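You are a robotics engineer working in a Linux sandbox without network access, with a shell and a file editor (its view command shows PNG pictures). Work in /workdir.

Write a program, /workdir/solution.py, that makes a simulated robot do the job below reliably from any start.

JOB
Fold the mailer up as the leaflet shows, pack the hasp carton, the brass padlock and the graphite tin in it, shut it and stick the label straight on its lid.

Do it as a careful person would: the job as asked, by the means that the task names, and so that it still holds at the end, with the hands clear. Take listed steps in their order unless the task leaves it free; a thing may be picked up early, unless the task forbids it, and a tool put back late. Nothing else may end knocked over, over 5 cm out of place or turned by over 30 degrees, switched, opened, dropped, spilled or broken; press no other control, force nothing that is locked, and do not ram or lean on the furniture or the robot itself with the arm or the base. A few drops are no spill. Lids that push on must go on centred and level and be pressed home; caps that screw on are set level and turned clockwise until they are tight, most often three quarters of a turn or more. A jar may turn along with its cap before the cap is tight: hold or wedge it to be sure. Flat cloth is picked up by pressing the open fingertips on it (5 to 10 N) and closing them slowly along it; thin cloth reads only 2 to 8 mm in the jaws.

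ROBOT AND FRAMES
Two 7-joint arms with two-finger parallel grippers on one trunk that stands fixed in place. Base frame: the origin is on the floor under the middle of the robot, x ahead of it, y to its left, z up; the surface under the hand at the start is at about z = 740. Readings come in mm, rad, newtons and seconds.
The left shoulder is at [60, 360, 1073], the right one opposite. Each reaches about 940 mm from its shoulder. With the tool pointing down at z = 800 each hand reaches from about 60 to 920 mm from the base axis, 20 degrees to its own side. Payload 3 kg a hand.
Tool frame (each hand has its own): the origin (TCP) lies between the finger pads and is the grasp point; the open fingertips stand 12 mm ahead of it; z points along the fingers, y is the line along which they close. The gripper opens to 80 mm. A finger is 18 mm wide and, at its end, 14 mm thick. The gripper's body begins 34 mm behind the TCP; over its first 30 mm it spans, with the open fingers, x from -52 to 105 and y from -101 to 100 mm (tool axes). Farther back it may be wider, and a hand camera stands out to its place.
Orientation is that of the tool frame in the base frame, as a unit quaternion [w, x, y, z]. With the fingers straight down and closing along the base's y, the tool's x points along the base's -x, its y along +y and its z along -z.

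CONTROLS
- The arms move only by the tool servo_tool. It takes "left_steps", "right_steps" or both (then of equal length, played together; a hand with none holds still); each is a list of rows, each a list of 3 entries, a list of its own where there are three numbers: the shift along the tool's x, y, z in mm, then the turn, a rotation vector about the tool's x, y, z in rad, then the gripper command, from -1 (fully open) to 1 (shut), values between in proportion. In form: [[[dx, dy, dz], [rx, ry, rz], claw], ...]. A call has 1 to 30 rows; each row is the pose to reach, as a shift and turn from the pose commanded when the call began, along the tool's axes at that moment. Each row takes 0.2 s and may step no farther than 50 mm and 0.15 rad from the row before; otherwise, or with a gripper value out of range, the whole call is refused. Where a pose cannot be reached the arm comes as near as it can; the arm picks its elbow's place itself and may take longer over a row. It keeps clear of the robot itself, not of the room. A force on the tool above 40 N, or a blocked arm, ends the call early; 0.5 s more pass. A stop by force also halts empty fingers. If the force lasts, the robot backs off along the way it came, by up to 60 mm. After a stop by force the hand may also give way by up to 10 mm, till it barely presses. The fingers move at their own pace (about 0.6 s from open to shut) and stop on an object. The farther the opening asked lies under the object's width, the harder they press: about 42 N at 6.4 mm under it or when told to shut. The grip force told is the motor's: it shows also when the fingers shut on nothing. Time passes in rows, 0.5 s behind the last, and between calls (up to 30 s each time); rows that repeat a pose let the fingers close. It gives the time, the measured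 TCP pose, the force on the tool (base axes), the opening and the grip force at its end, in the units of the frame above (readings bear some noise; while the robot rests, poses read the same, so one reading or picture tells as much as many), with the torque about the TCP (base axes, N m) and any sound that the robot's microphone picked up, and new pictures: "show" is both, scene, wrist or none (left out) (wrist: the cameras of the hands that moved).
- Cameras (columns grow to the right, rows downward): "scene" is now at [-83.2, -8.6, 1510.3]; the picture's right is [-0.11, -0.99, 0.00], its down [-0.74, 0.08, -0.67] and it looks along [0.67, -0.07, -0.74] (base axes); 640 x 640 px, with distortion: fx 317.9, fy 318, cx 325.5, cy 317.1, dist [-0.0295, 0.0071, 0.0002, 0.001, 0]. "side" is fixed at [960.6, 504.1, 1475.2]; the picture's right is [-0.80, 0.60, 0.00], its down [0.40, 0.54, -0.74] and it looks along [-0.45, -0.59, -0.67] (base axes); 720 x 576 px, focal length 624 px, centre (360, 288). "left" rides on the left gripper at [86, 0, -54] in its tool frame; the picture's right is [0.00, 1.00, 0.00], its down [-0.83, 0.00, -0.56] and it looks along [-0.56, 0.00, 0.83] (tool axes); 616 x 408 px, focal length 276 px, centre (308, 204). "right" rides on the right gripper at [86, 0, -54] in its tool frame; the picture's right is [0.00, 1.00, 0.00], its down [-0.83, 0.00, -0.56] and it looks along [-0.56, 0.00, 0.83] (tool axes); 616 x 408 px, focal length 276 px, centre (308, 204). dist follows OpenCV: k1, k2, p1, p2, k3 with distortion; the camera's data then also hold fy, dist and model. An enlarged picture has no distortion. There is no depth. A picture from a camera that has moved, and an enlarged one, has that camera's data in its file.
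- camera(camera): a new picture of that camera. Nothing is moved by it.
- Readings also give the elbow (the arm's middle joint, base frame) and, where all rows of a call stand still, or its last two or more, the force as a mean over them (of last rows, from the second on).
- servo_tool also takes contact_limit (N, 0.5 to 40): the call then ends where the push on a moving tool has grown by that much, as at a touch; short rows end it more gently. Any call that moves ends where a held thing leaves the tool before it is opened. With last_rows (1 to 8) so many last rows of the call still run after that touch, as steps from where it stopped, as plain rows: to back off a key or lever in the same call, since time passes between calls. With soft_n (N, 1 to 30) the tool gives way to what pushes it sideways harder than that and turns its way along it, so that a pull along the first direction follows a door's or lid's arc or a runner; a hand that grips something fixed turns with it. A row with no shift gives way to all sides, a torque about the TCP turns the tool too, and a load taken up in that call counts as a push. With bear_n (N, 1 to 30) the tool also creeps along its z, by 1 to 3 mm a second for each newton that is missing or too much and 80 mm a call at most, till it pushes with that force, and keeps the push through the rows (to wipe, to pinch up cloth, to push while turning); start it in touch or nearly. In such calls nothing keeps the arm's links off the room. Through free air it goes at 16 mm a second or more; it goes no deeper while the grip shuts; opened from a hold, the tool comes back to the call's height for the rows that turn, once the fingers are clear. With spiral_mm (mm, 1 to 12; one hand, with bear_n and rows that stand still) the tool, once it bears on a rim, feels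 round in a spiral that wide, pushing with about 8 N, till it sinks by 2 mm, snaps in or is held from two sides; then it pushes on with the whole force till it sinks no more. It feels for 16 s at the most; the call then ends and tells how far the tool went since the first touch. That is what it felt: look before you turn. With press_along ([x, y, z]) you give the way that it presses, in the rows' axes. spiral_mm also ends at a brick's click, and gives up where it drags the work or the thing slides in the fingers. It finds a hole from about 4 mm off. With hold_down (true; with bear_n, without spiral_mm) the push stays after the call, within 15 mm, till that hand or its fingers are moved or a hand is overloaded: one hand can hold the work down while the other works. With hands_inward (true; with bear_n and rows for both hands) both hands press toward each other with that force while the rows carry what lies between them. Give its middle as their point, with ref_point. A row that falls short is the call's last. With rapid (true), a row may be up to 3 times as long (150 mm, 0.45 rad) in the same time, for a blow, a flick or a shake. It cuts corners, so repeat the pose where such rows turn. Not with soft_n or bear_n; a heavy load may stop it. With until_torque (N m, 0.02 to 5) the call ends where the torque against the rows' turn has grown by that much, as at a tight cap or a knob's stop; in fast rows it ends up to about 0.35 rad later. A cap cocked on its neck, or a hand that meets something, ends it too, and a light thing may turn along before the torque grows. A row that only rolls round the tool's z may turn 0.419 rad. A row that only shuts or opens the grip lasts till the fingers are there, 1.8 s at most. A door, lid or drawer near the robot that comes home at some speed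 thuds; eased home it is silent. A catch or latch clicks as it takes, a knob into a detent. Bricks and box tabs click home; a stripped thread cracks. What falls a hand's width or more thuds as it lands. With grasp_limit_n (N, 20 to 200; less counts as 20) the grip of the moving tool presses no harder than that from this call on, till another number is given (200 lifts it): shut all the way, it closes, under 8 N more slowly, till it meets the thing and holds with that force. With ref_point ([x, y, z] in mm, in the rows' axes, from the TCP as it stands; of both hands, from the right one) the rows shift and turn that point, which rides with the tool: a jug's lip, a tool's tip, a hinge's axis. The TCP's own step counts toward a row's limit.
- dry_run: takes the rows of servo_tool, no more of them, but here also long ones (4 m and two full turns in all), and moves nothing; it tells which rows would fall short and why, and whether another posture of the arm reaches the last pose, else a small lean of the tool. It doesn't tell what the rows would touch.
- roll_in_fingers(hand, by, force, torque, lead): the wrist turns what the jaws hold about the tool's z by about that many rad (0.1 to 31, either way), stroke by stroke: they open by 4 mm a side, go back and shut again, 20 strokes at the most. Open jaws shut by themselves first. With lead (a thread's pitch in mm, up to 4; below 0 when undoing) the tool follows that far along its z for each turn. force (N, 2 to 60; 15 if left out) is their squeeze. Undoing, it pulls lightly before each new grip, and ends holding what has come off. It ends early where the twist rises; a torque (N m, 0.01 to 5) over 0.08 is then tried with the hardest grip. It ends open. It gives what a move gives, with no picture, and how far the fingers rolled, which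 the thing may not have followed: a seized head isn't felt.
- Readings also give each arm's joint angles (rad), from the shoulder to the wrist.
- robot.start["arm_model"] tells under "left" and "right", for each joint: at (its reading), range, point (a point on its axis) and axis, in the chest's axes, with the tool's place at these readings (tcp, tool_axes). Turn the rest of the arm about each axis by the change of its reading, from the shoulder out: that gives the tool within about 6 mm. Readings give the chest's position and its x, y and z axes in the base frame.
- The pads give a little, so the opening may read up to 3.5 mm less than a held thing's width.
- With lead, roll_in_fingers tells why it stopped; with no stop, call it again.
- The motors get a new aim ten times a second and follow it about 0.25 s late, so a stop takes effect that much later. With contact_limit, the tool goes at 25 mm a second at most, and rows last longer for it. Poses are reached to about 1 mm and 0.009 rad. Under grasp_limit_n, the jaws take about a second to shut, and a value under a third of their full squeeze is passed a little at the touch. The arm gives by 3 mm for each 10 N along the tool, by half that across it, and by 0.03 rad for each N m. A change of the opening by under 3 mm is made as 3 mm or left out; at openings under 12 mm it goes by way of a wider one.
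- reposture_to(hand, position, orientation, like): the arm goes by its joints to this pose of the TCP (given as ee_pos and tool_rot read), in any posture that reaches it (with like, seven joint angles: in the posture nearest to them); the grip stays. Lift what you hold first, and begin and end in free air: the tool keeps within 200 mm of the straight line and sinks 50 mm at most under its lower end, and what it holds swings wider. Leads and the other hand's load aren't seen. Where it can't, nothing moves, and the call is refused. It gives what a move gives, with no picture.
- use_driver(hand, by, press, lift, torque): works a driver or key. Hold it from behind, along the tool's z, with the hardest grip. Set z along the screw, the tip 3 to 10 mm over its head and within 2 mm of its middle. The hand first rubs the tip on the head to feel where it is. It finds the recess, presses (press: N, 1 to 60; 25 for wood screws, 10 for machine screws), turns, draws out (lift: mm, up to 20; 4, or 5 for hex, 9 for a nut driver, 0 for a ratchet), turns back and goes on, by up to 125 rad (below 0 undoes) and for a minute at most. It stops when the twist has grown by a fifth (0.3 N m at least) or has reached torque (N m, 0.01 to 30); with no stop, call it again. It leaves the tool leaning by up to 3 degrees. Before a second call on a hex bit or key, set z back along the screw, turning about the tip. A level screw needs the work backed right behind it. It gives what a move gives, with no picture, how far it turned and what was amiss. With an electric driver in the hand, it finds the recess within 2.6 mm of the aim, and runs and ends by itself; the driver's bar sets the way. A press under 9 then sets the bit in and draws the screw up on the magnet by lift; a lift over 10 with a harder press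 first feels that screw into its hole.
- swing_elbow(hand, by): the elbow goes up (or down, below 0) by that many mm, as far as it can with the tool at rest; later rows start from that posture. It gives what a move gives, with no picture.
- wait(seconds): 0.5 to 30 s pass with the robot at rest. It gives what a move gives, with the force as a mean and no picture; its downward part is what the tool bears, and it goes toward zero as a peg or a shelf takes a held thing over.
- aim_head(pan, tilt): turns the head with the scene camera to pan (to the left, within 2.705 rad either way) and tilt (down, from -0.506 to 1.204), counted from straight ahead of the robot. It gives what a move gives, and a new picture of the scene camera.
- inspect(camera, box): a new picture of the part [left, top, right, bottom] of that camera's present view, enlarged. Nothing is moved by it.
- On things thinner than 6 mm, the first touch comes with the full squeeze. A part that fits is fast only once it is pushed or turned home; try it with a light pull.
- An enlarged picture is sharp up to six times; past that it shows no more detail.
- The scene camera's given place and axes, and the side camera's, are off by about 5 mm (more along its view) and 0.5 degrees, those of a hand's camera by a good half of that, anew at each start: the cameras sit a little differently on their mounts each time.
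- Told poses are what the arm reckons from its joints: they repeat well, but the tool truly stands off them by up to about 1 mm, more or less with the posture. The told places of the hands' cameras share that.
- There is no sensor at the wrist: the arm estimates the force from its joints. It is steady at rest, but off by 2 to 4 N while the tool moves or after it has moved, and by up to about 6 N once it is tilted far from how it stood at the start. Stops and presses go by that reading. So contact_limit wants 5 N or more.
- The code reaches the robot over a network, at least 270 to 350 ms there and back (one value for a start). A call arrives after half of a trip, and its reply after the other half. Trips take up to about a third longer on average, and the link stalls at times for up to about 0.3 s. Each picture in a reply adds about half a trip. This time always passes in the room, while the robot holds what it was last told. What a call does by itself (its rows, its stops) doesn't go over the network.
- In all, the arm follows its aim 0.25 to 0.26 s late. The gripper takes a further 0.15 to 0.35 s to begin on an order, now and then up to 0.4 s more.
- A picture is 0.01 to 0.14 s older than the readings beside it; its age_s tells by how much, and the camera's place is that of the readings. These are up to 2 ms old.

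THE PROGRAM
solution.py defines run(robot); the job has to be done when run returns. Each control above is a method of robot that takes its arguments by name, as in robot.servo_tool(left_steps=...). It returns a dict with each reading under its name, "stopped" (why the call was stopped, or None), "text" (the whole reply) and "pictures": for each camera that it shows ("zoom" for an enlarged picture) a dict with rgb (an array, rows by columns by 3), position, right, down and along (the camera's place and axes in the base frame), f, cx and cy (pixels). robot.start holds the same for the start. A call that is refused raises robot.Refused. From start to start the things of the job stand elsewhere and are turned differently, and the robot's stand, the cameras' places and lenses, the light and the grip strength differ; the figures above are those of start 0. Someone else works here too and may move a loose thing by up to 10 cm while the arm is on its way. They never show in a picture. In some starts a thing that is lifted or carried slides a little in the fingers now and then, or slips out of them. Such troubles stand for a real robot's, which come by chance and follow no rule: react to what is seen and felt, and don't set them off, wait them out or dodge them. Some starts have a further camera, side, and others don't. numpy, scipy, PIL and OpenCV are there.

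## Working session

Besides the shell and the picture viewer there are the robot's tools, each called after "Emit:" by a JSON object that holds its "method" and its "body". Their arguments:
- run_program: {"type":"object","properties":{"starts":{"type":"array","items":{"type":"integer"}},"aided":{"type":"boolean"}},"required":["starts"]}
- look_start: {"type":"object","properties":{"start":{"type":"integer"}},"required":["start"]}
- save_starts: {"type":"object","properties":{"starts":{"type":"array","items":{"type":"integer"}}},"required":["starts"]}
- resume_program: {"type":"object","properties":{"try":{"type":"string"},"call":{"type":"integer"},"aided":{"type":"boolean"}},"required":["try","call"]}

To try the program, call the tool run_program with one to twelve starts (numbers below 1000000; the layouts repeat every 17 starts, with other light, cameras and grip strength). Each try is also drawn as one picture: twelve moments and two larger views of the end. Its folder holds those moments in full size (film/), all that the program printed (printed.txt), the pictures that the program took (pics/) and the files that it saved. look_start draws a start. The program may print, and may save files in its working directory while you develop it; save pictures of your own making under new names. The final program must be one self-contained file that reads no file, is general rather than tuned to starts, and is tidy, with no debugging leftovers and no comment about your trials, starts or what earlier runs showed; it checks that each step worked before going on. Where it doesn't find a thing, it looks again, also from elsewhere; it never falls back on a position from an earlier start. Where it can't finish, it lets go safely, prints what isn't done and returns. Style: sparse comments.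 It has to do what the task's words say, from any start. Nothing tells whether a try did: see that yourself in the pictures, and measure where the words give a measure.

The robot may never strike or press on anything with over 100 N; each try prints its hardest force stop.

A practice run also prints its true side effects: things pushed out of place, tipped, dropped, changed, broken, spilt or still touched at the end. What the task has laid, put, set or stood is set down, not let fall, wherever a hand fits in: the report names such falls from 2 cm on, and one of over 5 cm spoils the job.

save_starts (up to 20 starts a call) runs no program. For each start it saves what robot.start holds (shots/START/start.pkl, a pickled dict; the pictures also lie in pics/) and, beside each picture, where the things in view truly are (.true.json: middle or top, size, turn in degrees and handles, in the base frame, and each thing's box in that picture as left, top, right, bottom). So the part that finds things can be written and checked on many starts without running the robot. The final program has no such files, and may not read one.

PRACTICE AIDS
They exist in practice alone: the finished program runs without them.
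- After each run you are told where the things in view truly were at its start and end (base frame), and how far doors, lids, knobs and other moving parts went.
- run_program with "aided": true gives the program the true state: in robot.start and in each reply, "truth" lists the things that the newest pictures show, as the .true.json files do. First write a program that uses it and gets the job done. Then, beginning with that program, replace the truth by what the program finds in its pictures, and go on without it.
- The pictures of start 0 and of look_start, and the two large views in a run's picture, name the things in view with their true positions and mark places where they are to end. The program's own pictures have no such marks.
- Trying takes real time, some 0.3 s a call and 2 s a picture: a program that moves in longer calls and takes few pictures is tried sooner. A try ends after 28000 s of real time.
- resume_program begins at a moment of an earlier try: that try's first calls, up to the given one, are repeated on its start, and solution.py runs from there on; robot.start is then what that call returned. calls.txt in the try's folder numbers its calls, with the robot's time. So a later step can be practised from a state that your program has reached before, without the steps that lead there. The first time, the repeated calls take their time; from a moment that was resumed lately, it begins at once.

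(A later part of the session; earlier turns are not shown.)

```bash
cd /workdir && cat src/b_eyes.py; cat sm lv mont; cat fake.py
```

```text
# ---------------------------------------------------------------- pictures

class View:
    """A picture with its camera. Colours are told as warmth and greenness, counted from the table's."""

    def __init__(self, camera, picture, eyes):
        self.camera, self.mount = camera, eyes.mounts[camera]
        self.place = np.array(picture['position'])
        self.axes = unit(np.array([picture[k] for k in ('right', 'down', 'along')])).T
        self.f, self.centre = picture['f'], np.array([picture['cx'], picture['cy']]) - 0.5
        r, g, b = cv2.split(np.log(cv2.GaussianBlur(picture['rgb'].astype(np.float32), (0, 0), 1.2) + 6))
        colours = np.dstack([r - b, g - (r + b) / 2, (r + g + b) / 3])
        if camera not in eyes.table:
            greenish = colours[(colours[..., 1] > 0.08) & (colours[..., 0] < 0.35)]
            if len(greenish) < 5000:
                raise Trouble('the table is not in view')
            eyes.table[camera] = np.median(greenish, 0) * [1, 1, 0]
        self.colours = (colours - eyes.table[camera]).astype(np.float32)

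    def eye(self, mount=None):
        mount = self.mount if mount is None else mount
        return Frame(self.place + self.axes @ mount[:3], self.axes @ turn(mount[3:]))

    def sample(self, pixels):
        return cv2.remap(self.colours, pixels.astype(np.float32), None, cv2.INTER_LINEAR, borderValue=(9, 9, 0))

    def plan(self, frame, z, half, step):
        """The colours on the plane z of a frame; rows run along its x and columns along its y."""
        a = np.arange(-half, half + step / 2, step)
        q = self.eye().local(frame.point(np.stack(np.broadcast_arrays(a[:, None], a, z), -1)))
        return self.sample(q[..., :2] / np.maximum(q[..., 2:], 1) * self.f + self.centre)

    def outline(self):
        """Where card meets table: rays, their normals towards the table, and the angle from ray to ray."""
        warm = self.colours[..., 0]
        lines = cv2.findContours(np.uint8(warm > 0.25), cv2.RETR_LIST, cv2.CHAIN_APPROX_NONE)[0]
        x, y = np.concatenate([line[::3, 0] for line in lines if len(line) > 40] + [np.zeros((1, 2), int)]).T
        smooth = cv2.GaussianBlur(warm, (0, 0), 1.5)
        out = -unit(np.c_[cv2.Sobel(smooth, -1, 1, 0)[y, x], cv2.Sobel(smooth, -1, 0, 1)[y, x]] + 1e-9)
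        across = self.sample(np.c_[x, y][:, None] + out[:, None] * np.arange(-5, 5)[:, None])
        good = is_card(across[:, 0]) & is_table(across[:, -1])
        profile = across[good, :, 0]
        part = np.clip((profile - profile[:, -1:]) / (profile[:, :1] - profile[:, -1:]), 0, 1)
        pixels = np.c_[x, y][good] + out[good] * (part.sum(1)[:, None] - 5.5)
        rays = unit(np.c_[pixels - self.centre, np.full(len(pixels), self.f)])
        normals = unit(np.cross(np.cross(rays, np.c_[out[good], np.zeros(len(rays))]), rays))
        return rays, normals, 3 / self.f


def is_table(c):
    return (np.abs(c[..., 0]) < 0.22) & (np.abs(c[..., 1] - 0.02) < 0.08)


def is_card(c):
    return (np.abs(c[..., 0] - 0.58) < 0.3) & (np.abs(c[..., 1] + 0.07) < 0.09)


def is_grey(c):
    return (np.abs(c[..., 0] - 0.05) < 0.25) & (np.abs(c[..., 1] + 0.14) < 0.07)


def blobs(mask, half, step, bridge):
    """The outlines of a plan's patches in mm, the largest first, without gaps and spurs under bridge."""
    disc = cv2.getStructuringElement(cv2.MORPH_ELLIPSE, (int(bridge / step) | 1,) * 2)
    mask = cv2.morphologyEx(cv2.morphologyEx(cv2.medianBlur(np.uint8(mask), 3), cv2.MORPH_CLOSE, disc),
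                            cv2.MORPH_OPEN, disc)
    lines = cv2.findContours(mask, cv2.RETR_EXTERNAL, cv2.CHAIN_APPROX_NONE)[0]
    return sorted((np.float32(line[:, 0, ::-1] * step - half) for line in lines), key=cv2.contourArea, reverse=True)


def rectangle(points, frame):
    """The frame (x across the long sides) and the size of the least rectangle round points of a frame."""
    centre, (a, b), angle = cv2.minAreaRect(points)
    found = frame.moved([*centre, 0], angle + 90 * (a > b))
    return found.moved([0, 0, 0], 180 * (found.axes[:, 0] @ frame.axes[:, 0] < 0)), np.array(sorted((a, b)))


# ---------------------------------------------------------------- finding the mailer

def corners_of(frame, shape):
    return [frame.point(corners) for corners, _ in panels(shape)]


def silhouette(corners, eye):
    """Points along the mailer's outline: rays, outward normals, distances and their edges' two corners."""
    ends, owners, first = [], [], 0
    for i, panel in enumerate(corners):
        rays = unit(eye.local(panel))
        middle = unit(rays.sum(0))
        a = unit(np.cross(middle, Y + 0.01 * X))
        flat = rays @ np.c_[a, np.cross(middle, a)] / np.maximum(rays @ middle, 0.02)[:, None]
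        hull = cv2.convexHull(np.float32(flat), clockwise=True, returnPoints=False)[:, 0] + first
        ends += zip(hull, np.roll(hull, -1))
        owners += [i] * len(hull)
        first += len(panel)
    ends, owners, points = np.array(ends), np.array(owners), eye.local(np.concatenate(corners))
    a, b = points[ends[:, 0]], points[ends[:, 1]]
    normals = unit(np.cross(a, b))
    counts = np.ceil(norm(b - a, axis=1) / 4).astype(int)
    edge = np.repeat(np.arange(len(ends)), counts)
    along = (np.arange(len(edge)) - np.repeat(np.cumsum(counts) - counts, counts) + 0.5) / counts[edge]
    spots = a[edge] + (b - a)[edge] * along[:, None]
    outside = np.maximum.reduceat((spots + normals[edge]) @ normals.T, np.flatnonzero(np.diff(owners, prepend=-1)), 1)
    free = (outside > 0).all(1)
    return unit(spots[free]), normals[edge[free]], norm(spots[free], axis=1), ends[edge[free]]


Fit = namedtuple('Fit', 'frame shape mounts length share')
ON_TABLE = (15, 15, 0, 0, 0, 5)
IN_HAND = (8, 8, 8, 5, 4, 4)


def fit_mailer(views, frame, shape, play, loose, mount_play=(0,) * 6):
    """Fits the mailer's outline to the views.

    play, loose and mount_play tell how far the pose, the folds and the cameras may be off. Also gives the
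    length of outline that matched, and its share of all that lies near.
    """
    cameras = sorted({view.camera for view in views})
    spread = np.r_[play, [loose.get(k, 0) for k in FOLDS], np.tile(mount_play, len(cameras))].astype(float)
    free = np.flatnonzero(spread)
    outlines = [view.outline() for view in views]

    def model(x):
        full = np.zeros(len(spread))
        full[free] = x * spread[free]
        moved = Frame(frame.point(full[:3]), frame.axes @ turn(full[3:6]))
        folded = {k: shape[k] + by for k, by in zip(FOLDS, full[6:])}
        changes = dict(zip(cameras, full[6 + len(FOLDS):].reshape(-1, 6)))
        mounts = {view.camera: view.mount + changes[view.camera] for view in views}
        return moved, folded, mounts

    def misses(x, matches):
        moved, folded, mounts = model(x)
        points, found = np.concatenate(corners_of(moved, folded)), []
        for view, (rays, ends, depth) in zip(views, matches):
            q = view.eye(mounts[view.camera]).local(points)
            found.append((unit(np.cross(q[ends[:, 0]], q[ends[:, 1]])) * rays).sum(1) * depth)
        return np.concatenate(found)

    x = np.zeros(len(free))
    for scale in (12, 9, 7, 5, 4, 3, 2, 1.5, 1.2, 1, 1):
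        moved, folded, mounts = model(x)
        corners, matches, gaps, lengths = corners_of(moved, folded), [], [], []
        for view, (rays, normals, pitch) in zip(views, outlines):
            spots, outward, depth, ends = silhouette(corners, view.eye(mounts[view.camera]))
            k = (6 + 2 * scale) / np.median(depth)
            gap, i = cKDTree(np.c_[spots, k * outward]).query(np.c_[rays, k * normals])
            near = gap * depth[i] < 40
            matches.append((rays[near], ends[i[near]], depth[i[near]]))
            gaps.append((gap * depth[i])[near])
            lengths.append(pitch * depth[i[near]])
        miss, gaps, lengths = misses(x, matches), np.concatenate(gaps), np.concatenate(lengths)
        weights = lengths / 6 / (scale ** 2 + miss ** 2) / (1 + (gaps / (4 + 2 * scale)) ** 4)
        J = np.array([misses(x + 0.01 * d, matches) - miss for d in np.eye(len(x))]).T / 0.01
        x -= np.linalg.solve(J.T @ (weights[:, None] * J) + np.eye(len(x)), J.T @ (weights * miss) + x)
    length = lengths[(np.abs(miss) < 2) & (gaps < 8)].sum()
    return Fit(*model(x), length, length / (lengths[gaps < 20].sum() + 1))


def search_mailer(view, shape, near, reach, yaws):
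    """The pose on the table, within reach of a place, at which the mailer's outline covers the most card."""
    step, size, eye, best = 3, 390, view.eye().origin, (-np.inf, None)
    plan = view.plan(Frame.flat(near, 0), 0, reach + size, step)
    evidence = np.float32(is_card(plan)) - is_table(plan)
    for yaw in yaws:
        cover = np.zeros((2 * size // step + 1,) * 2, np.uint8)
        for panel in corners_of(Frame.flat(near, yaw), shape):
            cast = eye + (panel - eye) * ((eye[2] - TABLE) / (eye[2] - panel[:, 2:]))
            cv2.fillConvexPoly(cover, cv2.convexHull(np.int32((cast[:, 1::-1] - near[1::-1] + size) / step + 0.5)), 1)
        template = 2 * np.float32(cover) - cv2.dilate(cover, np.ones((11, 11), np.uint8))
        _, score, _, (column, row) = cv2.minMaxLoc(cv2.matchTemplate(evidence, template, cv2.TM_CCORR))
        best = max(best, (score, Frame.flat(near[:2] + step * np.array([row, column]) - reach, yaw)),
                   key=lambda b: b[0])
    return best[1]


# ---------------------------------------------------------------- finding the other things

def find_edge(view, y):
    """The x of the table's front edge, whose wooden rim is 15 mm wide."""
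    plan = view.plan(Frame.flat((400, y), 0), 0, 300, 1)
    seam = ((plan[:-12, :, 0] > 0.8) & is_table(plan[12:])).sum(1)
    if seam.max() < 100:
        return None
    return 106 + np.flatnonzero(seam > 0.6 * seam.max()).mean() - 15


def match_label(view, near, z, is_ground, play, least_y=-48):
    """The frame close to near in which the label's rim, from least_y on, stands out best from its ground."""
    x, y = np.abs(np.arange(-32, 32.5, 0.5))[:, None], np.arange(-48, 48.5, 0.5)
    within = [(x < 25 + by) & (np.abs(y) < 38 + by) & (y > least_y) for by in (-4, 0, 4)]
    template = np.float32(within[2] - 2.0 * within[1] + within[0])
    scores, frames = [], []
    for yaw in np.arange(-play, play + 0.1, 0.5):
        frame = near.moved([0, 0, 0], yaw)
        ground = np.float32(is_ground(view.plan(frame, z, 75, 0.5)))
        _, score, _, (column, row) = cv2.minMaxLoc(cv2.matchTemplate(ground, template, cv2.TM_CCORR))
        scores.append(score / (template > 0).sum())
        frames.append(frame.moved([row / 2 - 43, column / 2 - 27, 0]))
    best = np.flatnonzero(np.array(scores) >= max(0.55, max(scores) - 0.04))
    return frames[best[len(best) // 2]] if len(best) else None


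def find_label(view, near, half):
    """The frame of the label on its feeder, with x towards the feeder's body."""
    step = 0.5 + 0.5 * (half > 200)
    plan = view.plan(near, LABEL_HEIGHT, half, step)
    table = plan[is_table(plan), 2]
    if len(table) < 100:
        return None
    level = np.median(table)
    for line in blobs(is_grey(plan) & (plan[..., 2] > level + 0.25), half, step, 9)[:12]:
        frame, (width, length) = rectangle(line, near)
        behind = view.plan(frame.moved(70 * X), LABEL_HEIGHT, 30, 3)
        if abs(width - 50) < 9 and 67 < length < 106 and np.median(behind[..., 2]) < level:
            found = match_label(view, frame, LABEL_HEIGHT, lambda c: c[..., 2] < level + 0.25, 4)
            if found:
                return found
    return None


def find_laid_label(view, near):
    """The frame of the label on the lid. Its right end, which may still be held off the lid, does not count."""
    return match_label(view, near, LID_HEIGHT + 1, is_card, 24, -12)


def shine(c):
    """How much of a patch is bare steel."""
    return ((np.abs(c[..., 0] - 0.15) < 0.25) & (c[..., 1] < -0.06)).sum()


def find_good(view, name, near, half):
    """The frame under the spot to grip on one of the goods, at near's height; the fingers close along its y."""
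    step = 0.5 + (half > 120)
    plan = view.plan(near, 9, half, step)
    warm, green = plan[..., 0], plan[..., 1]
    blue, yellow = (warm < -0.2) & (green < 0), (np.abs(warm - 1.2) < 0.75) & (green > 0.05)
    by_blue = cv2.distanceTransform(cv2.medianBlur(np.uint8(~blue), 5), cv2.DIST_L2, 3) < 17 / step
    mask, wanted = {'carton': (blue | yellow & by_blue, (42, 90)), 'padlock': (yellow & ~by_blue, (40, 44)),
                    'tin': ((warm < 0.3) & (green > 0.15), (45, 49))}[name]
    for line in blobs(mask, half, step, 8)[:6]:
        frame, size = rectangle(line, near)
        if np.abs(size - wanted).max() > 13:
            continue
        if name == 'padlock':
            turns = [frame.moved([0, 0, 0], a) for a in (0, 90, 180, 270)]
            return max(turns, key=lambda f: shine(view.plan(f.moved(32 * X), 8, 13, 1)))
        return frame.moved([0, 0, 0], 90)
    return None


class Room:
    """How much free table there is round the flat mailer."""
    STEP, HALF = 3, 600

    def __init__(self, view, box, edge):
        self.frame, self.edge = Frame.flat(box.origin, 0), edge
        free = np.uint8(is_table(view.plan(self.frame, 0, self.HALF, self.STEP)))
        free[:int((edge + 25 - box.origin[0] + self.HALF) / self.STEP)] = 1
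        self.outline = np.concatenate([between(np.r_[c[:len(c) // 2], c[:1]], 6)
                                       for c, _ in panels(dict.fromkeys(FOLDS, 0))])
        blank = np.zeros_like(free)
        for panel in corners_of(box, dict.fromkeys(FOLDS, 0)):
            cv2.fillConvexPoly(blank, cv2.convexHull(self.cells(panel)[:, ::-1].copy()), 1)
        free = cv2.medianBlur(free | cv2.dilate(blank, np.ones((5, 5), np.uint8)), 5)
        self.distance = cv2.distanceTransform(free, cv2.DIST_L2, 5) * self.STEP

    def cells(self, points):
        return np.int32(np.clip(self.frame.local(points)[:, :2] + self.HALF, 0, 2 * self.HALF) / self.STEP)

    def clearance(self, points):
        return self.distance[tuple(self.cells(points).T)].min()

    def place(self, box, xs, y, reach):
        """A place square to the table with room round it and on the way there, near x = 490 and that y."""
        def worth(goal):
            on_way = min(self.clearance(box.towards(goal, k).point(self.outline)) for k in (0.25, 0.5, 0.75))
            return (min(self.clearance(goal.point(self.outline)), 40) + min(on_way, 12) * 3
                    - 0.15 * norm(goal.origin[:2] - (490, y)))

        return max((Frame.flat((x, box.origin[1] + by), 0) for x in xs for by in range(-reach, reach + 1, 10)),
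                   key=worth)


class Eyes:
    """Takes enlarged pictures, and keeps what is known about the cameras."""

    def __init__(self, arms):
        self.arms, self.table = arms, {}
        self.mounts = {camera: np.zeros(6) for camera in ('scene', 'left', 'right')}
        self.latest = dict(arms.robot.start['pictures'])
        self.seats = {}
        for s in SIDES:
            hand, picture = arms.pose(s), self.latest[NAME[s]]
            axes = np.array([picture[k] for k in ('right', 'down', 'along')]).T
            self.seats[NAME[s]] = s, hand.R.T @ (picture['position'] - hand.p), hand.R.T @ axes

    def aim_head(self, point):
        x, y, z = point - self.latest['scene']['position']
        reply = self.arms.call('aim_head', pan=np.arctan2(y, x), tilt=min(1.2, np.arctan2(-z, np.hypot(x, y))))
        self.latest['scene'] = reply['pictures']['scene']

    def see(self, camera, points):
        """A view enlarged about some points, or None if they lie outside the camera's picture."""
        picture = self.latest[camera]
        eye = Frame(picture['position'], np.array([picture[k] for k in ('right', 'down', 'along')]).T)
        if camera in self.seats:
            s, place, axes = self.seats[camera]
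            hand = self.arms.pose(s)
            eye = Frame(hand.p + hand.R @ place, hand.R @ axes)
        q, size = eye.local(points), np.array(picture['rgb'].shape[1::-1])
        pixels = q[:, :2] / np.maximum(q[:, 2:], 1) * picture['f'] + [picture['cx'], picture['cy']]
        low, high = np.clip(pixels.min(0) - 12, 0, size), np.clip(pixels.max(0) + 12, 0, size)
        if (high - low).min() < 30:
            return None
        half = size * np.clip(((high - low) / size).max(), 0.2, 1) / 2
        middle = np.clip((low + high) / 2, half, size - half)
        box = np.r_[middle - half, middle + half].round().astype(int).tolist()
        return View(camera, self.arms.call('inspect', camera=camera, box=box)['pictures']['zoom'], self)
#!/bin/bash
# sm RUN : troubles and end of each try of a run
for d in $(ls -d runs/$1* | sort -V); do echo "## $d: $(grep '^==' $d/log.txt | grep -v '^== end' | tail -1)"; grep -v '^  \|^== [0-9D]' $d/log.txt | cut -c1-${2:-200}; grep 'BAD\|RESCUED' $d/log.txt | cut -c1-${2:-200} | head -${3:-3}; done
#!/bin/bash
# lv RUNDIRPREFIX from to [width] : log lines between two call numbers
awk -v a=$2 -v b=$3 '{ if (match($0,/\[[0-9]+\]/)) n=substr($0,RSTART+1,RLENGTH-2)+0; if (n>=a && n<=b) print }' runs/$1/log.txt | grep -v 'ready:\| repo \| wait ' | sed -E 's/\.0\b//g; s/  +/ /g; s/ serv / /; s/\[ /[/g; s/(look|fit):[0-9]+<//g; s/ (RFE|RBE|ROW|LFE|LBE|LOW|FW|BW)=90//g; s/stopped in (row [0-9]+) \([a-z ]+\): ([a-z ]{20})[^|]*/\1 \2/' | cut -c1-${4:-180} | head -${5:-70}
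#!/usr/bin/env python3
import sys,glob,cv2,numpy as np,re
# mont cols width pattern... (patterns relative to newest run unless they contain /)
d=sorted(glob.glob('runs/*'))[-1]
cols=int(sys.argv[1]); W=int(sys.argv[2]); fs=[]
key=lambda f:[int(t) if t.isdigit() else t for t in re.split(r'(\d+)',f)]
for p in sys.argv[3:]: fs+=sorted(glob.glob(p if p.startswith(('runs','tmp','shots')) else d+'/'+p),key=key)
ims=[]
for f in fs:
    im=cv2.imread(f); im=cv2.resize(im,(W,int(im.shape[0]*W/im.shape[1])),interpolation=cv2.INTER_AREA)
    cv2.putText(im,(f.split('/')[1][4:]+' ' if f.startswith('runs') and not f.startswith(d) else '')+f.split('/')[-1][:-4],(4,16),0,0.5,(0,0,255),1); ims.append(im)
rows=[]
for i in range(0,len(ims),cols):
    r=ims[i:i+cols]; H=max(x.shape[0] for x in r)
    r=[np.pad(x,((0,H-x.shape[0]),(0,0),(0,0))) for x in r]+[np.zeros((H,W,3),'u1')]*(cols-len(r))
    rows.append(np.hstack(r))
cv2.imwrite('tmp/a.png',np.vstack(rows))
import sys,pickle,inspect,collections; sys.path.insert(0,'/workdir')
import final as fi, lib0, model
from final import *
EDGE=[347,391,332,343,389,332,401,382,336,341,445,390,285,382,341,339,419]
DE=[-11,-7,4,-7,-1,0,-14,3,0,-2,-3,-5,3,2,-3,0,15]
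WALL={13:-670,1:-700,9:-830,12:-830,6:-900,14:-900}
class Robot:
    class Refused(Exception): pass
LOG=collections.defaultdict(lambda:collections.defaultdict(lambda:(1e9,None)))
def site():
    st=[f for f in inspect.stack(0) if f.filename.endswith('final.py') and f.function not in('<lambda>','set_gap','move')]
    return ' < '.join(f'{f.function}:{f.lineno}' for f in st[:3])
HP={}
def handpts(g):
    g=round(g/4)*4
    if g not in HP:
        B=model.hand(g); B['wrist']=np.array([(-50,50),(-50,50),(-290,-190)],float)
        HP[g]=(B,np.concatenate([np.stack(np.meshgrid(*[np.linspace(a,c,int((c-a)/14)+2) for a,c in b]),-1).reshape(-1,3) for b in B.values()]))
    return HP[g]
class FArms(Arms):
    def setup(s,job,i,T):
        s.job,s.i=job,i; s.q={h:np.array(s.robot.start[NAME[h]+'_joint angles']) for h in SIDES}; s.t=0; s.w={}
        L=Frame.flat(T['label']['centre'],T['label']['yaw']+90); s.feeder=L.moved(58.8*X)
        s.board=Frame.flat(T['hasp carton']['centre'],T['hasp carton']['yaw']-3)
    def note(s,k,n,v):
        if v<LOG[k][n][0]: LOG[k][n]=(v,s.i)
        s.worst[n]=min(s.worst.get(n,(1e9,)),(round(v,2),k))
    def wait(s,t): s.t+=t
    def width(s,h): return 12
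    def pose(s,h): return s.aim[h] if hasattr(s,'aim') else Arms.pose(s,h)
    def check(s,k,moving):
        j=s.job; F=j.box.rolled(j.holder.roll) if j.holder else j.box
        if not hasattr(s,'key') or s.key!=(str(j.shape),str(F.origin),str(F.axes)):
            s.key=(str(j.shape),str(F.origin),str(F.axes))
            P=[]
            for c,_ in panels(j.shape):
                c=(c[:len(c)//2]+c[len(c)//2:])/2; e=np.array(between(np.r_[c,c[:1]],8)); P+=[e,(e+c.mean(0))/2,(3*e+c.mean(0))/4]
            s.P=F.point(np.concatenate(P))
        W={h:s.aim[h].p+handpts(s.aim[h].gap)[1]@s.aim[h].R.T for h in SIDES}
        for h in moving:
            p,R,g=s.aim[h]; w=W[h]; B=handpts(g)[0]
            s.note(k,'feeder',model.sdf(np.array([(-59,59),(-60,60),(0,75.)]),s.feeder.local(w)).min())
            s.note(k,'board',model.sdf(np.array([(-60,60),(-115,115),(0,25.)]),s.board.local(w)).min())
            m=w[:,0]>s.job.edge
            if m.any(): s.note(k,'table',w[m,2].min()-740)
            s.note(k,'wall',w[:,1].min()-WALL.get(s.i,-1000))
            if p[2]<1030:
                q=(s.P-p)@R; s.note(k,'box',min(model.sdf(b,q).min() for b in B.values()))
            if norm(p-s.aim[-h].p)<400:
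                q=(W[-h]-p)@R; s.note(k,'hands',min(model.sdf(b,q).min() for b in B.values()))
    def move(s,ways,step=35,swivel=8,carrying=False,**o):
        plan={h:s.rows(h,w,step,swivel) for h,w in ways.items()}; n=max(map(len,plan.values())); k=site(); s.t+=n*.2+.9
        s.clicks+=1
        for i in range(n):
            for h,r in plan.items():
                new=r[min(i,len(r)-1)]; s.aim[h]=new
                if i%2==(n-1)%2:
                    s.q[h],m=s.chains[h].solve(new,s.q[h],22); s.note(k,'reach',m)
            if i%2==(n-1)%2 and COLL: s.check(k,plan)
        return True
    def swing(s,h,way):
        s.q[h]=s.chains[h].posture(way)[1]; s.aim[h]=way[0]._replace(gap=s.aim[h].gap); s.t+=3
        s.note(site(),'reach',s.chains[h].solve(way[0],s.q[h],22)[1])
class FV:
    def __init__(s,a): s.a=a
    def plan(s,frame,z,half,step):
        a=np.arange(-half,half+step/2,step); P=frame.point(np.stack(np.broadcast_arrays(a[:,None],a,0),-1)); eye=np.array([-83,0,1510.]); bad=np.zeros(P.shape[:2],bool)
        for h in(0,.3,.6,1):
            Q=P+(eye-P)*h*74/770; bad|=(np.abs(s.a.feeder.local(Q)[...,:2])<60).all(-1)
        bad|=(np.abs(s.a.board.local(P)[...,:2])<(60,115)).all(-1)|(P[...,0]>s.a.job.box.origin[0]+390)
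        return np.float32(bad)[...,None]*[1,1,1]
class FJob(Job):
    def __init__(s,i):
        r=Robot(); r.start=pickle.load(open(f'/workdir/shots/{i}/start.pkl','rb')); Job.__init__(s,r); s.T=T=lib0.truths(i)
        s.arms=FArms(r); s.arms.setup(s,i,T); s.arms.worst={}; s.edge=EDGE[i]+DE[i]; s.i=i
    def survey(s):
        s.box=Frame.flat(s.T['mailer']['centre'],s.T['mailer']['yaw']+90); s.clear_hands(); s.room=Room(FV(s.arms),s.box,s.edge); s.box0=s.box
    def look(s): s.shape.update(s.outcomes[0]); s.outcomes=[{}]; s.arms.t+=1.5; return s.box
    def look_in_hand(s,b=None): s.look(); return s.box.rolled(s.holder.roll)
    def check_pinch(s,*a): pass
    def laid_label(s,L): return L
    def good_near(s,camera,name,near,half):
        if near is s.box: return s.box
        t=s.T[GOODS[name].title]; return Frame.flat(t['centre'],t['yaw']+90*(name=='padlock'),9).moved(-14*X*(name=='padlock'))
    def label_near(s,*a): return Frame.flat(s.T['label']['centre'],s.T['label']['yaw']+90)
COLL=True
def one(i):
    j=FJob(i); G=None
    for n,st in steps_of(j):
        st()
        if 'front' in n: G=j.box
    w=j.arms.worst
    return f"{i} from {j.box0.origin[:2]} {j.box0.yaw:.0f} edge {G.origin[:2]} {j.room.clearance(G.point(j.room.outline)):.0f} place {j.place.origin[:2]} {j.room.clearance(j.place.point(j.room.outline)):.0f} t{j.arms.t:.0f} "+' '.join(f'{n} {w[n][0]} {w[n][1].split(" <")[0]}' for n in('reach','feeder','wall')),{k:dict(v) for k,v in LOG.items()}
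if __name__=='__main__':
    import multiprocessing as mp
    np.set_printoptions(precision=0,suppress=True)
    L={}
    with mp.Pool(2) as P:
        for t,l in P.imap(one,[int(a) for a in sys.argv[1:]] or range(17)):
            print(t,flush=True)
            for k,v in l.items():
                for n,x in v.items(): L.setdefault(k,{})[n]=min(L.get(k,{}).get(n,(1e9,0)),x)
    pickle.dump(L,open('/workdir/tmp/fake.pkl','wb'))
    LIM=dict(reach=.03,feeder=15,board=10,table=8,wall=60,box=10,hands=15)
    with open('/workdir/tmp/fake.txt','w') as f:
        for k,v in L.items():
            o=[f'{n}={x:.2f}@{i}' if n=='reach' else f'{n}={x:.0f}@{i}' for n,(x,i) in v.items() if x<LIM[n]]
            if o: print(k,*o,file=f)
```

```bash
cd /workdir && ./lv 071_start1 375 400 200; ./lv 071_start4 380 425 200 | grep -i 'shut\|=='; ls runs/071_start1 | head -40
```

```text
 fit[375] fold_wing:1234 len 2300 share 0.97 moved 2 0.2s err [-0.5 -1. 0.5] -0.3 
 fit[375] fold_wing:1234 len 2302 share 0.97 moved 2 0.2s err [-0.5 -1. 0.5] -0.3 
 fit[375] fold_wing:1234 len 2138 share 0.91 moved 2 0.3s err [-0.5 -0.9 0.5] -0.3 RLW=63/89
== 15 shut the lid call 375 t729 real 1237
 .[378] t740 approach:872<shut:1248 F 1 3 w 39.8 49.8 | [487, -34, 741] 1 0 L=-28 TF=51 LLW=88 LWT=89 RLW=89 RWT=89
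 fit[381] approach:873 len 1225 share 0.99 moved 0 0.2s err [-0.4 -0.8 0.5] -0.2 
 .[382] t743 shut:1251 F 1 2 w 39.8 49.8 | [487, -34, 741] 1 0 L=-28 TF=51 LLW=88 LWT=89 RLW=89 RWT=89
 .[383] t748 shut:1252 F 2 3 w 40 49.8 | [487, -34, 741] 1 0 BW=91 L=43 TF=59 LLW=88 LWT=89 LIW=91 RLW=89 RWT=89 RIW=90
 .[384] t749 shut:1253 F 3 3 w 39.8 49.8 | [487, -34, 741] 1 0 BW=91 L=47 TF=70 LLW=88 LWT=89 RLW=89 RWT=89
 .[385] t752 shut:1254 F 4 5 w 39.8 49.8 | [487, -34, 741] 1 0 BW=91 L=47 TF=69 LLW=88 LIW=91 RLW=89 RIW=90
 .[386] t754 shut:1256 F 3 5 w 39.8 49.8 | [487, -34, 741] 1 0 BW=91 L=50 TF=82 LLW=88 LIW=91 RLW=89 RIW=90
 .[387] t755 shut:1256 F 5 5 w 40.2 49.8 | [487, -34, 741] 1 0 BW=91 L=53 TF=94 LLW=88 LWT=89 RLW=89 RWT=89
 .[388] t757 shut:1256 F 6 5 w 40.2 49.8 | [487, -34, 741] 1 0 BW=91 L=55 TF=111 LLW=88 LWT=89 RLW=89 RWT=89
 .[389] t758 shut:1256 F 4 5 w 40.2 49.8 | [487, -34, 741] 1 0 BW=91 L=60 TF=111 LLW=88 LWT=89 RLW=89 RWT=89
 .[390] t760 shut:1256 F 5 5 w 40.2 49.8 | [487, -34, 741] 1 0 BW=91 L=68 TF=108 LLW=88 LWT=89 RLW=89 RWT=89
 .[391] t762 shut:1257 F 3 3 w 64.3 49.8 | [486, -34, 741] 1 0 BW=91 L=58 TF=97 LLW=88 LWT=89 RLW=89 RWT=89
 ![392] t763 shut:1258 F 1 3 w 63.7 49.8 row 2 the held thing left | [485, -34, 741] 1 0 BW=91 L=38 TF=62 LLW=88 LIW=91 RLW=89 RIW=90
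 .[393] t764 shut:1258 F 1 3 w 63.7 49.8 | [485, -34, 741] 1 0 BW=91 L=38 TF=62 LLW=88 LIW=91 RLW=89 RIW=90
 .[394] t767 shut:1259 F 1 3 w 63.7 49.8 | [485, -34, 741] 1 0 L=38 TF=62 LLW=88 LWT=89 RLW=89 RWT=89 RIW=90
 .[395] t771 shut:1260 F 2 2 w 59.5 49.8 | [523, -17, 741] 19 0 L=62 TF=69 LLW=88 LWT=89 LIW=91 RLW=89 RWT=89
 .[396] t774 shut:1261 F 2 2 w 59.5 49.8 | [530, -16, 741] 18 0 L=81 TF=72 LLW=89 LWT=89 LIW=91 RLW=89
 .[398] t781 shut:1263 F 2 2 w 59.5 49.8 | [530, -16, 741] 18 0 L=49 TF=62 LLW=88 LWT=89 LIW=91 RLW=89 RWT=89
== 14 fold the right wing call 383 t725 real 1264
== 15 shut the lid call 403 t767 real 1311
 .[406] t778 approach:872<shut:1248 F 1 3 w 39.9 49.9 | [500, -68, 741] 1 0 L=-27 TF=52 LLW=88 LWT=83 RLW=89 RWT=76
 .[410] t781 shut:1251 F 2 2 w 39.9 49.9 | [500, -68, 741] 1 0 L=-27 TF=52 LLW=88 LWT=83 RLW=89 RWT=76
 .[411] t786 shut:1252 F 3 3 w 40.1 49.9 | [500, -68, 741] 1 0 BW=91 L=43 TF=60 LLW=88 LWT=83 LIW=96 RLW=89 RWT=76 RIW=103
 .[412] t787 shut:1253 F 3 3 w 40.1 49.9 | [500, -68, 741] 1 0 BW=91 L=47 TF=71 LLW=88 LWT=83 RLW=89 RWT=76 RIW=103
 .[413] t791 shut:1254 F 3 3 w 40.1 49.9 | [500, -68, 741] 1 0 BW=91 L=47 TF=71 LLW=88 LIW=96 RLW=89 RIW=103
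 .[414] t792 shut:1256 F 4 3 w 40.3 49.9 | [500, -68, 741] 1 0 BW=91 L=50 TF=81 LLW=88 LIW=96 RLW=89 RIW=103
 .[415] t793 shut:1256 F 4 3 w 40.4 49.9 | [501, -68, 741] 1 0 BW=91 L=53 TF=92 LLW=88 LWT=83 RLW=89 RWT=76
 .[416] t795 shut:1256 F 9 3 w 40.7 49.9 | [501, -68, 741] 1 0 BW=91 L=55 TF=108 LLW=88 LWT=83 RLW=89 RWT=76
 .[417] t796 shut:1256 F 4 3 w 40.8 49.9 | [501, -68, 741] 1 0 BW=91 L=61 TF=108 LLW=88 LWT=83 RLW=89 RWT=76
 .[418] t798 shut:1256 F 6 3 w 40.6 49.9 | [501, -68, 741] 1 0 BW=91 L=68 TF=106 LLW=88 LWT=83 RLW=89 RWT=76
 .[419] t800 shut:1257 F 2 3 w 63.6 49.9 | [500, -68, 741] 1 0 BW=91 L=67 TF=104 LLW=88 LWT=83 RLW=89 RWT=76
 .[420] t801 shut:1258 F 1 3 w 63.6 49.9 | [500, -68, 741] 1 0 FW=89 BW=91 L=67 TF=104 LLW=88 LIW=96 RLW=89 RIW=103
 .[421] t804 shut:1259 F 2 1 w 63.6 49.9 | [500, -68, 741] 1 0 FW=89 L=66 TF=104 LLW=88 LWT=83 RLW=89 RWT=76 RIW=103
 .[422] t808 shut:1260 F 3 3 w 59.5 49.9 | [500, -68, 741] 1 0 FW=89 L=68 TF=102 LLW=88 LWT=83 RLW=89 RWT=76 RIW=103
 .[423] t811 shut:1261 F 3 2 w 59.6 49.9 | [501, -68, 741] 1 0 FW=89 L=90 TF=89 LLW=89 LWT=83 LIW=96 RLW=89 RWT=76
 .[425] t818 shut:1263 F 3 1 w 59.6 49.9 | [501, -68, 741] 1 0 FW=89 L=90 TF=89 LLW=89 LWT=83 RLW=89 RWT=76 RIW=103
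calls.txt
film
film.png
fits.pkl
log.txt
pics
printed.txt
solution.py
state0.pkl
state1.pkl
state10.pkl
state11.pkl
state12.pkl
state13.pkl
state14.pkl
state15.pkl
state2.pkl
state3.pkl
state4.pkl
state5.pkl
state6.pkl
state7.pkl
state8.pkl
state9.pkl
```

```bash
cd /workdir && grep -n '^==' runs/071_start4/log.txt | sed -n 6,11p; grep 'lock_side' runs/071_start4/log.txt | grep -v fit | sed -E 's/\.0\b//g; s/  +/ /g; s/ serv / /' | cut -c1-210 | head -70
```

```text
139:== 5 crease the right wall call 165 t319 real 562
152:== 6 lock the right wall call 179 t346 real 631
206:== 7 crease the left wall call 235 t452 real 765
227:== 8 lock the left wall call 261 t494 real 868
256:== 9 crease the tuck flap call 293 t553 real 1044
275:== 10 pack the hasp carton call 313 t587 real 1132
 .[190] t369 clamp_ears:1072<lock_side:1080 F 4 2 w 79.9 19.8 | [493, -66, 741] 0 0 FW=80 BW=71 L=-12 LFE=83 LBE=82 RFE=85
 .[191] t374 clamp_ears:1074<lock_side:1080 F 11 2 w 49.3 19.8 | [493, -66, 741] 0 0 FW=87 BW=87 L=-12 LFE=82 LBE=82
 .[193] t378 approach:872<lock_side:1091 F 10 1 w 49.4 19.8 | [493, -66, 741] 0 0 FW=87 BW=87 L=-12 LFE=82 LBE=82
 .[197] t385 lock_side:1095 F 11 5 w 49.3 34.2 | [493, -66, 743] 0 1 LFE=84 LBE=84 RFE=90 RBE=90 ROW=90 RWT=23 RIW=13
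 .[198] t389 lock_side:1097 F 10 4 w 49.3 42.4 | [493, -65, 741] 0 0 LFE=87 LBE=87 RFE=89 RBE=89 ROW=89 RWT=98 RIW=22
 .[199] t391 lock_side:1101 F 10 3 w 49.3 31.1 | [493, -65, 741] 0 0 LFE=87 LBE=87 RFE=89 RBE=89 ROW=89 RWT=98 RIW=46
 .[200] t393 lock_side:1101 F 10 7 w 49.2 25.9 | [493, -65, 741] 0 0 LFE=87 LBE=87 RFE=90 RBE=90 ROW=90 RWT=99 RIW=60
 .[201] t394 lock_side:1101 F 9 8 w 49.3 25.1 | [493, -66, 741] 0 0 LFE=84 LBE=85 RFE=90 RBE=90 ROW=90 RWT=96 RIW=64
 .[202] t396 lock_side:1101 F 10 5 w 49.3 17.6 | [493, -67, 741] 0 0 LFE=81 LBE=83 RFE=90 RBE=90 ROW=90 RWT=73 RIW=98
 ![203] t398 lock_side:1101 F 6 2 w 49.5 11.8 stopped in row 5 (right hand): the held thing left the tool; the commanded pose is now the | [493, -67, 742] 0 0 LFE=81 LBE=82 RFE=90 RBE=90 ROW=90 RWT=70 RIW=108
 .[204] t399 lock_side:1101 F 6 2 w 49.6 11.6 | [493, -67, 741] 0 0 LFE=81 LBE=82 RFE=90 RBE=90 ROW=90 RWT=70 RIW=108
 .[205] t401 lock_side:1103 F 6 1 w 49.6 16.7 | [493, -67, 741] 0 0 LFE=81 LBE=82 RFE=90 RBE=90 ROW=90 RWT=70 RIW=108
 ![206] t403 lock_side:1104 F 4 3 w 49.7 16.7 stopped in row 6 (right hand): the force on the tool changed by as much as was asked; the | [493, -67, 741] 0 0 LFE=81 LBE=82 RFE=90 RBE=90 ROW=90 RWT=70 RIW=108
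 .[207] t404 lock_side:1105 F 4 2 w 49.7 16.7 | [493, -67, 741] 0 0 LFE=81 LBE=82 RFE=90 RBE=90 ROW=90 RWT=70 RIW=108
 .[208] t406 lock_side:1101 F 4 3 w 49.7 31.7 | [493, -65, 741] 0 0 LFE=81 LBE=82 RFE=90 RBE=90 ROW=90 RWT=70 RIW=108
 .[209] t408 lock_side:1101 F 5 1 w 49.7 24 | [494, -65, 742] 0 0 LFE=79 LBE=82 RFE=89 RBE=89 ROW=89 RWT=73 RIW=92
 ![210] t409 lock_side:1101 F 4 3 w 49.7 12.7 stopped in row 3 (right hand): the held thing left the tool; the commanded pose is now the | [494, -64, 742] 0 0 LFE=78 LBE=80 RFE=90 RBE=90 ROW=90 RWT=69 RIW=111
 .[211] t410 lock_side:1101 F 3 3 w 49.7 17.9 | [494, -64, 741] 0 0 LFE=78 LBE=80 RFE=90 RBE=90 ROW=90 RWT=70 RIW=109
 .[212] t413 lock_side:1101 F 3 2 w 49.7 14 | [494, -66, 741] 0 0 LFE=77 LBE=79 RFE=90 RBE=90 ROW=90 RWT=70 RIW=109
 .[213] t414 lock_side:1101 F 4 1 w 49.7 11 | [494, -67, 741] 0 0 LFE=76 LBE=79 RFE=90 RBE=90 ROW=90 RWT=70 RIW=109
 .[214] t416 lock_side:1103 F 4 2 w 49.7 17.1 | [494, -67, 741] 0 0 LFE=76 LBE=79 RFE=90 RBE=90 ROW=90 RWT=70 RIW=109
 ![215] t418 lock_side:1104 F 4 3 w 49.7 17.1 stopped in row 6 (right hand): the force on the tool changed by as much as was asked; the | [494, -67, 741] 0 0 LFE=76 LBE=79 RFE=90 RBE=90 ROW=90 RWT=70 RIW=108
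 .[216] t419 lock_side:1105 F 3 1 w 49.7 17.1 | [494, -67, 741] 0 0 LFE=76 LBE=79 RFE=90 RBE=90 ROW=90 RWT=70 RIW=108
 .[217] t421 lock_side:1101 F 3 3 w 49.7 32.1 | [494, -65, 741] 0 0 LFE=76 LBE=79 RFE=89 RBE=89 ROW=87 RWT=67 RIW=83
 .[218] t423 lock_side:1101 F 3 4 w 49.7 25 | [495, -64, 741] 0 0 LFE=76 LBE=78 RFE=89 RBE=89 ROW=89 RWT=76 RIW=89
 .[219] t425 lock_side:1101 F 4 1 w 49.7 18.9 | [495, -67, 741] 0 0 LFE=75 LBE=76 RFE=90 RBE=90 ROW=90 RWT=72 RIW=100
 ![220] t426 lock_side:1101 F 6 3 w 49.6 11.6 stopped in row 3 (right hand): the held thing left the tool; the commanded pose is now the | [495, -67, 742] 0 0 LFE=76 LBE=77 RFE=90 RBE=90 ROW=90 RWT=68 RIW=112
 .[221] t427 lock_side:1101 F 5 4 w 49.6 11.3 | [495, -66, 742] 0 1 LFE=77 LBE=78 RFE=90 RBE=90 ROW=90 RWT=68 RIW=112
 ![222] t429 lock_side:1101 F 4 2 w 49.7 9.2 stopped in row 3 (right hand): the held thing left the tool; the commanded pose is now the | [495, -66, 742] 0 0 LFE=77 LBE=78 RFE=90 RBE=90 ROW=90 RWT=66 RIW=114
 .[223] t430 lock_side:1101 F 4 8 w 49.7 9.1 | [495, -66, 741] 0 0 LFE=77 LBE=78 RFE=90 RBE=90 ROW=90 RWT=66 RIW=114
 .[224] t432 lock_side:1103 F 5 1 w 49.7 17.4 | [495, -69, 742] 0 0 LFE=76 LBE=78 RFE=89 RBE=89 ROW=89 RWT=70 RIW=98
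 ![225] t434 lock_side:1104 F 6 5 w 49.6 9.3 stopped in row 6 (right hand): the force on the tool changed by as much as was asked; the | [496, -66, 741] 0 0 LFE=77 LBE=78 RFE=90 RBE=90 ROW=90 RWT=70 RIW=110
 .[226] t435 lock_side:1105 F 5 1 w 49.6 17.5 | [496, -66, 741] 0 0 LFE=77 LBE=79 RFE=90 RBE=90 ROW=90 RWT=71 RIW=108
 .[227] t437 lock_side:1110 F 3 1 w 49.7 17.5 | [496, -67, 742] 0 0 FW=83 BW=83 LFE=77 LBE=78 RFE=90 RBE=90 ROW=90 RWT=72 RIW=108
 .[228] t439 lock_side:1111 F 4 1 w 49.7 31.5 | [496, -67, 742] 0 0 LFE=77 LBE=78 RFE=90 RBE=90 ROW=90 RWT=72 RIW=108
 .[263] t502 approach:872<lock_side:1091 F 3 2 w 19.7 2.8 | [497, -66, 742] 0 0 FW=89 BW=83 RFE=90 RBE=90 ROW=90 RWT=75 RIW=104
 .[267] t509 lock_side:1095 F 6 3 w 34.9 2.8 | [497, -67, 742] -1 0 FW=89 LFE=90 LBE=90 LOW=90 LWT=25 LIW=13 RFE=90 ROW=90 RWT=75 RIW=104
 .[268] t513 lock_side:1097 F 6 1 w 42.4 2.8 | [497, -66, 742] 0 0 FW=90 LFE=90 LBE=90 LOW=90 LWT=86 LIW=36 RFE=90 ROW=90 RWT=75 RIW=104
 ![269] t515 lock_side:1101 F 4 1 w 30.2 2.8 stopped in row 4 (left hand): the held thing left the tool; the commanded pose is now the | [496, -67, 742] 0 0 FW=90 LFE=90 LBE=90 LOW=90 LWT=90 LIW=57 RFE=90 ROW=9
 .[270] t516 lock_side:1101 F 5 2 w 30.2 2.8 | [497, -67, 741] 0 0 FW=90 LFE=90 LBE=90 LOW=90 LWT=91 LIW=57 RFE=90 ROW=90 RWT=75 RIW=104
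 .[271] t518 lock_side:1101 F 5 2 w 25.9 2.8 | [496, -67, 742] 0 0 FW=90 LFE=90 LBE=90 LOW=90 LWT=93 LIW=67 RFE=90 ROW=90 RWT=76 RIW=104
 .[272] t520 lock_side:1101 F 4 2 w 21.3 2.8 | [497, -66, 741] 0 0 FW=90 LFE=90 LBE=90 LOW=90 LWT=78 LIW=89 RFE=90 ROW=90 RWT=76 RIW=103
 ![273] t521 lock_side:1101 F 2 1 w 14 2.8 stopped in row 3 (left hand): the held thing left the tool; the commanded pose is now the | [496, -67, 742] 0 0 FW=90 LFE=90 LBE=90 LOW=90 LWT=70 LIW=108 RFE=90 ROW=90
 .[274] t522 lock_side:1101 F 2 2 w 14 2.8 | [496, -67, 742] 0 0 FW=90 LFE=90 LBE=90 LOW=90 LWT=70 LIW=108 RFE=90 ROW=90 RWT=76 RIW=103
 .[275] t525 lock_side:1101 F 2 2 w 11.1 2.8 | [496, -66, 742] 0 0 FW=90 LFE=90 LBE=90 LOW=90 LWT=70 LIW=108 RFE=90 ROW=90 RWT=76 RIW=103
 .[276] t526 lock_side:1103 F 2 1 w 17.1 2.8 | [496, -67, 742] 0 0 FW=90 LFE=90 LBE=90 LOW=90 LWT=70 LIW=108 RFE=90 ROW=90 RWT=76 RIW=103
 ![277] t528 lock_side:1104 F 3 1 w 17.3 2.8 stopped in row 6 (left hand): the force on the tool changed by as much as was asked; the c | [496, -66, 742] 0 0 FW=90 LFE=90 LBE=89 LOW=89 LWT=74 LIW=98 RFE=90 ROW=
 .[278] t530 lock_side:1105 F 2 2 w 17.5 2.8 | [496, -66, 742] 0 0 FW=90 LFE=90 LBE=89 LOW=89 LWT=73 LIW=98 RFE=90 ROW=90 RWT=76 RIW=103
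 .[279] t532 lock_side:1101 F 4 2 w 32.1 2.8 | [496, -67, 742] 0 0 FW=90 LFE=89 LBE=89 LOW=88 LWT=69 LIW=81 RFE=90 ROW=90 RWT=76 RIW=103
 .[280] t534 lock_side:1101 F 5 2 w 23 2.8 | [496, -67, 741] 0 0 FW=90 LFE=90 LBE=90 LOW=90 LWT=75 LIW=91 RFE=90 ROW=90 RWT=76 RIW=103
 .[281] t536 lock_side:1101 F 2 1 w 17.5 2.8 | [497, -67, 742] 0 0 FW=90 LFE=90 LBE=89 LOW=90 LWT=71 LIW=103 RFE=90 ROW=90 RWT=76 RIW=103
 .[282] t537 lock_side:1101 F 2 1 w 13.2 2.8 | [496, -66, 742] 0 0 FW=90 LFE=90 LBE=90 LOW=90 LWT=69 LIW=110 RFE=90 ROW=90 RWT=76 RIW=103
 ![283] t538 lock_side:1101 F 2 2 w 9.3 2.8 stopped in row 4 (left hand): the held thing left the tool; the commanded pose is now the | [496, -67, 742] 0 0 FW=90 LFE=90 LBE=90 LOW=90 LWT=75 LIW=105 RFE=90 ROW=9
 .[284] t540 lock_side:1101 F 4 2 w 9.3 2.8 | [496, -67, 742] 0 0 FW=90 LFE=90 LBE=90 LOW=90 LWT=75 LIW=105 RFE=90 ROW=90 RWT=76 RIW=103
 .[285] t541 lock_side:1103 F 1 1 w 17.4 2.8 | [496, -67, 742] 0 0 FW=90 LFE=90 LBE=90 LOW=90 LWT=75 LIW=104 RFE=90 ROW=90 RWT=76 RIW=103
 ![286] t543 lock_side:1104 F 2 1 w 17.4 2.8 heard: click, click stopped in row 6 (left hand): the force on the tool changed by as much as was asked; the c | [496, -66, 742] 0 0 FW=90 LFE=90 LBE=90 LOW=90 LWT=8
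 .[287] t545 lock_side:1105 F 1 1 w 17.4 2.8 | [496, -67, 742] 0 0 FW=90 LFE=90 LBE=90 LOW=90 LWT=83 LIW=96 RFE=90 ROW=90 RWT=76 RIW=103
 .[288] t547 lock_side:1111 F 1 1 w 32.5 2.8 | [496, -66, 742] 0 0 FW=90 LOW=90 LWT=83 LIW=96 RFE=90 RBE=90 ROW=90 RWT=76 RIW=103
```

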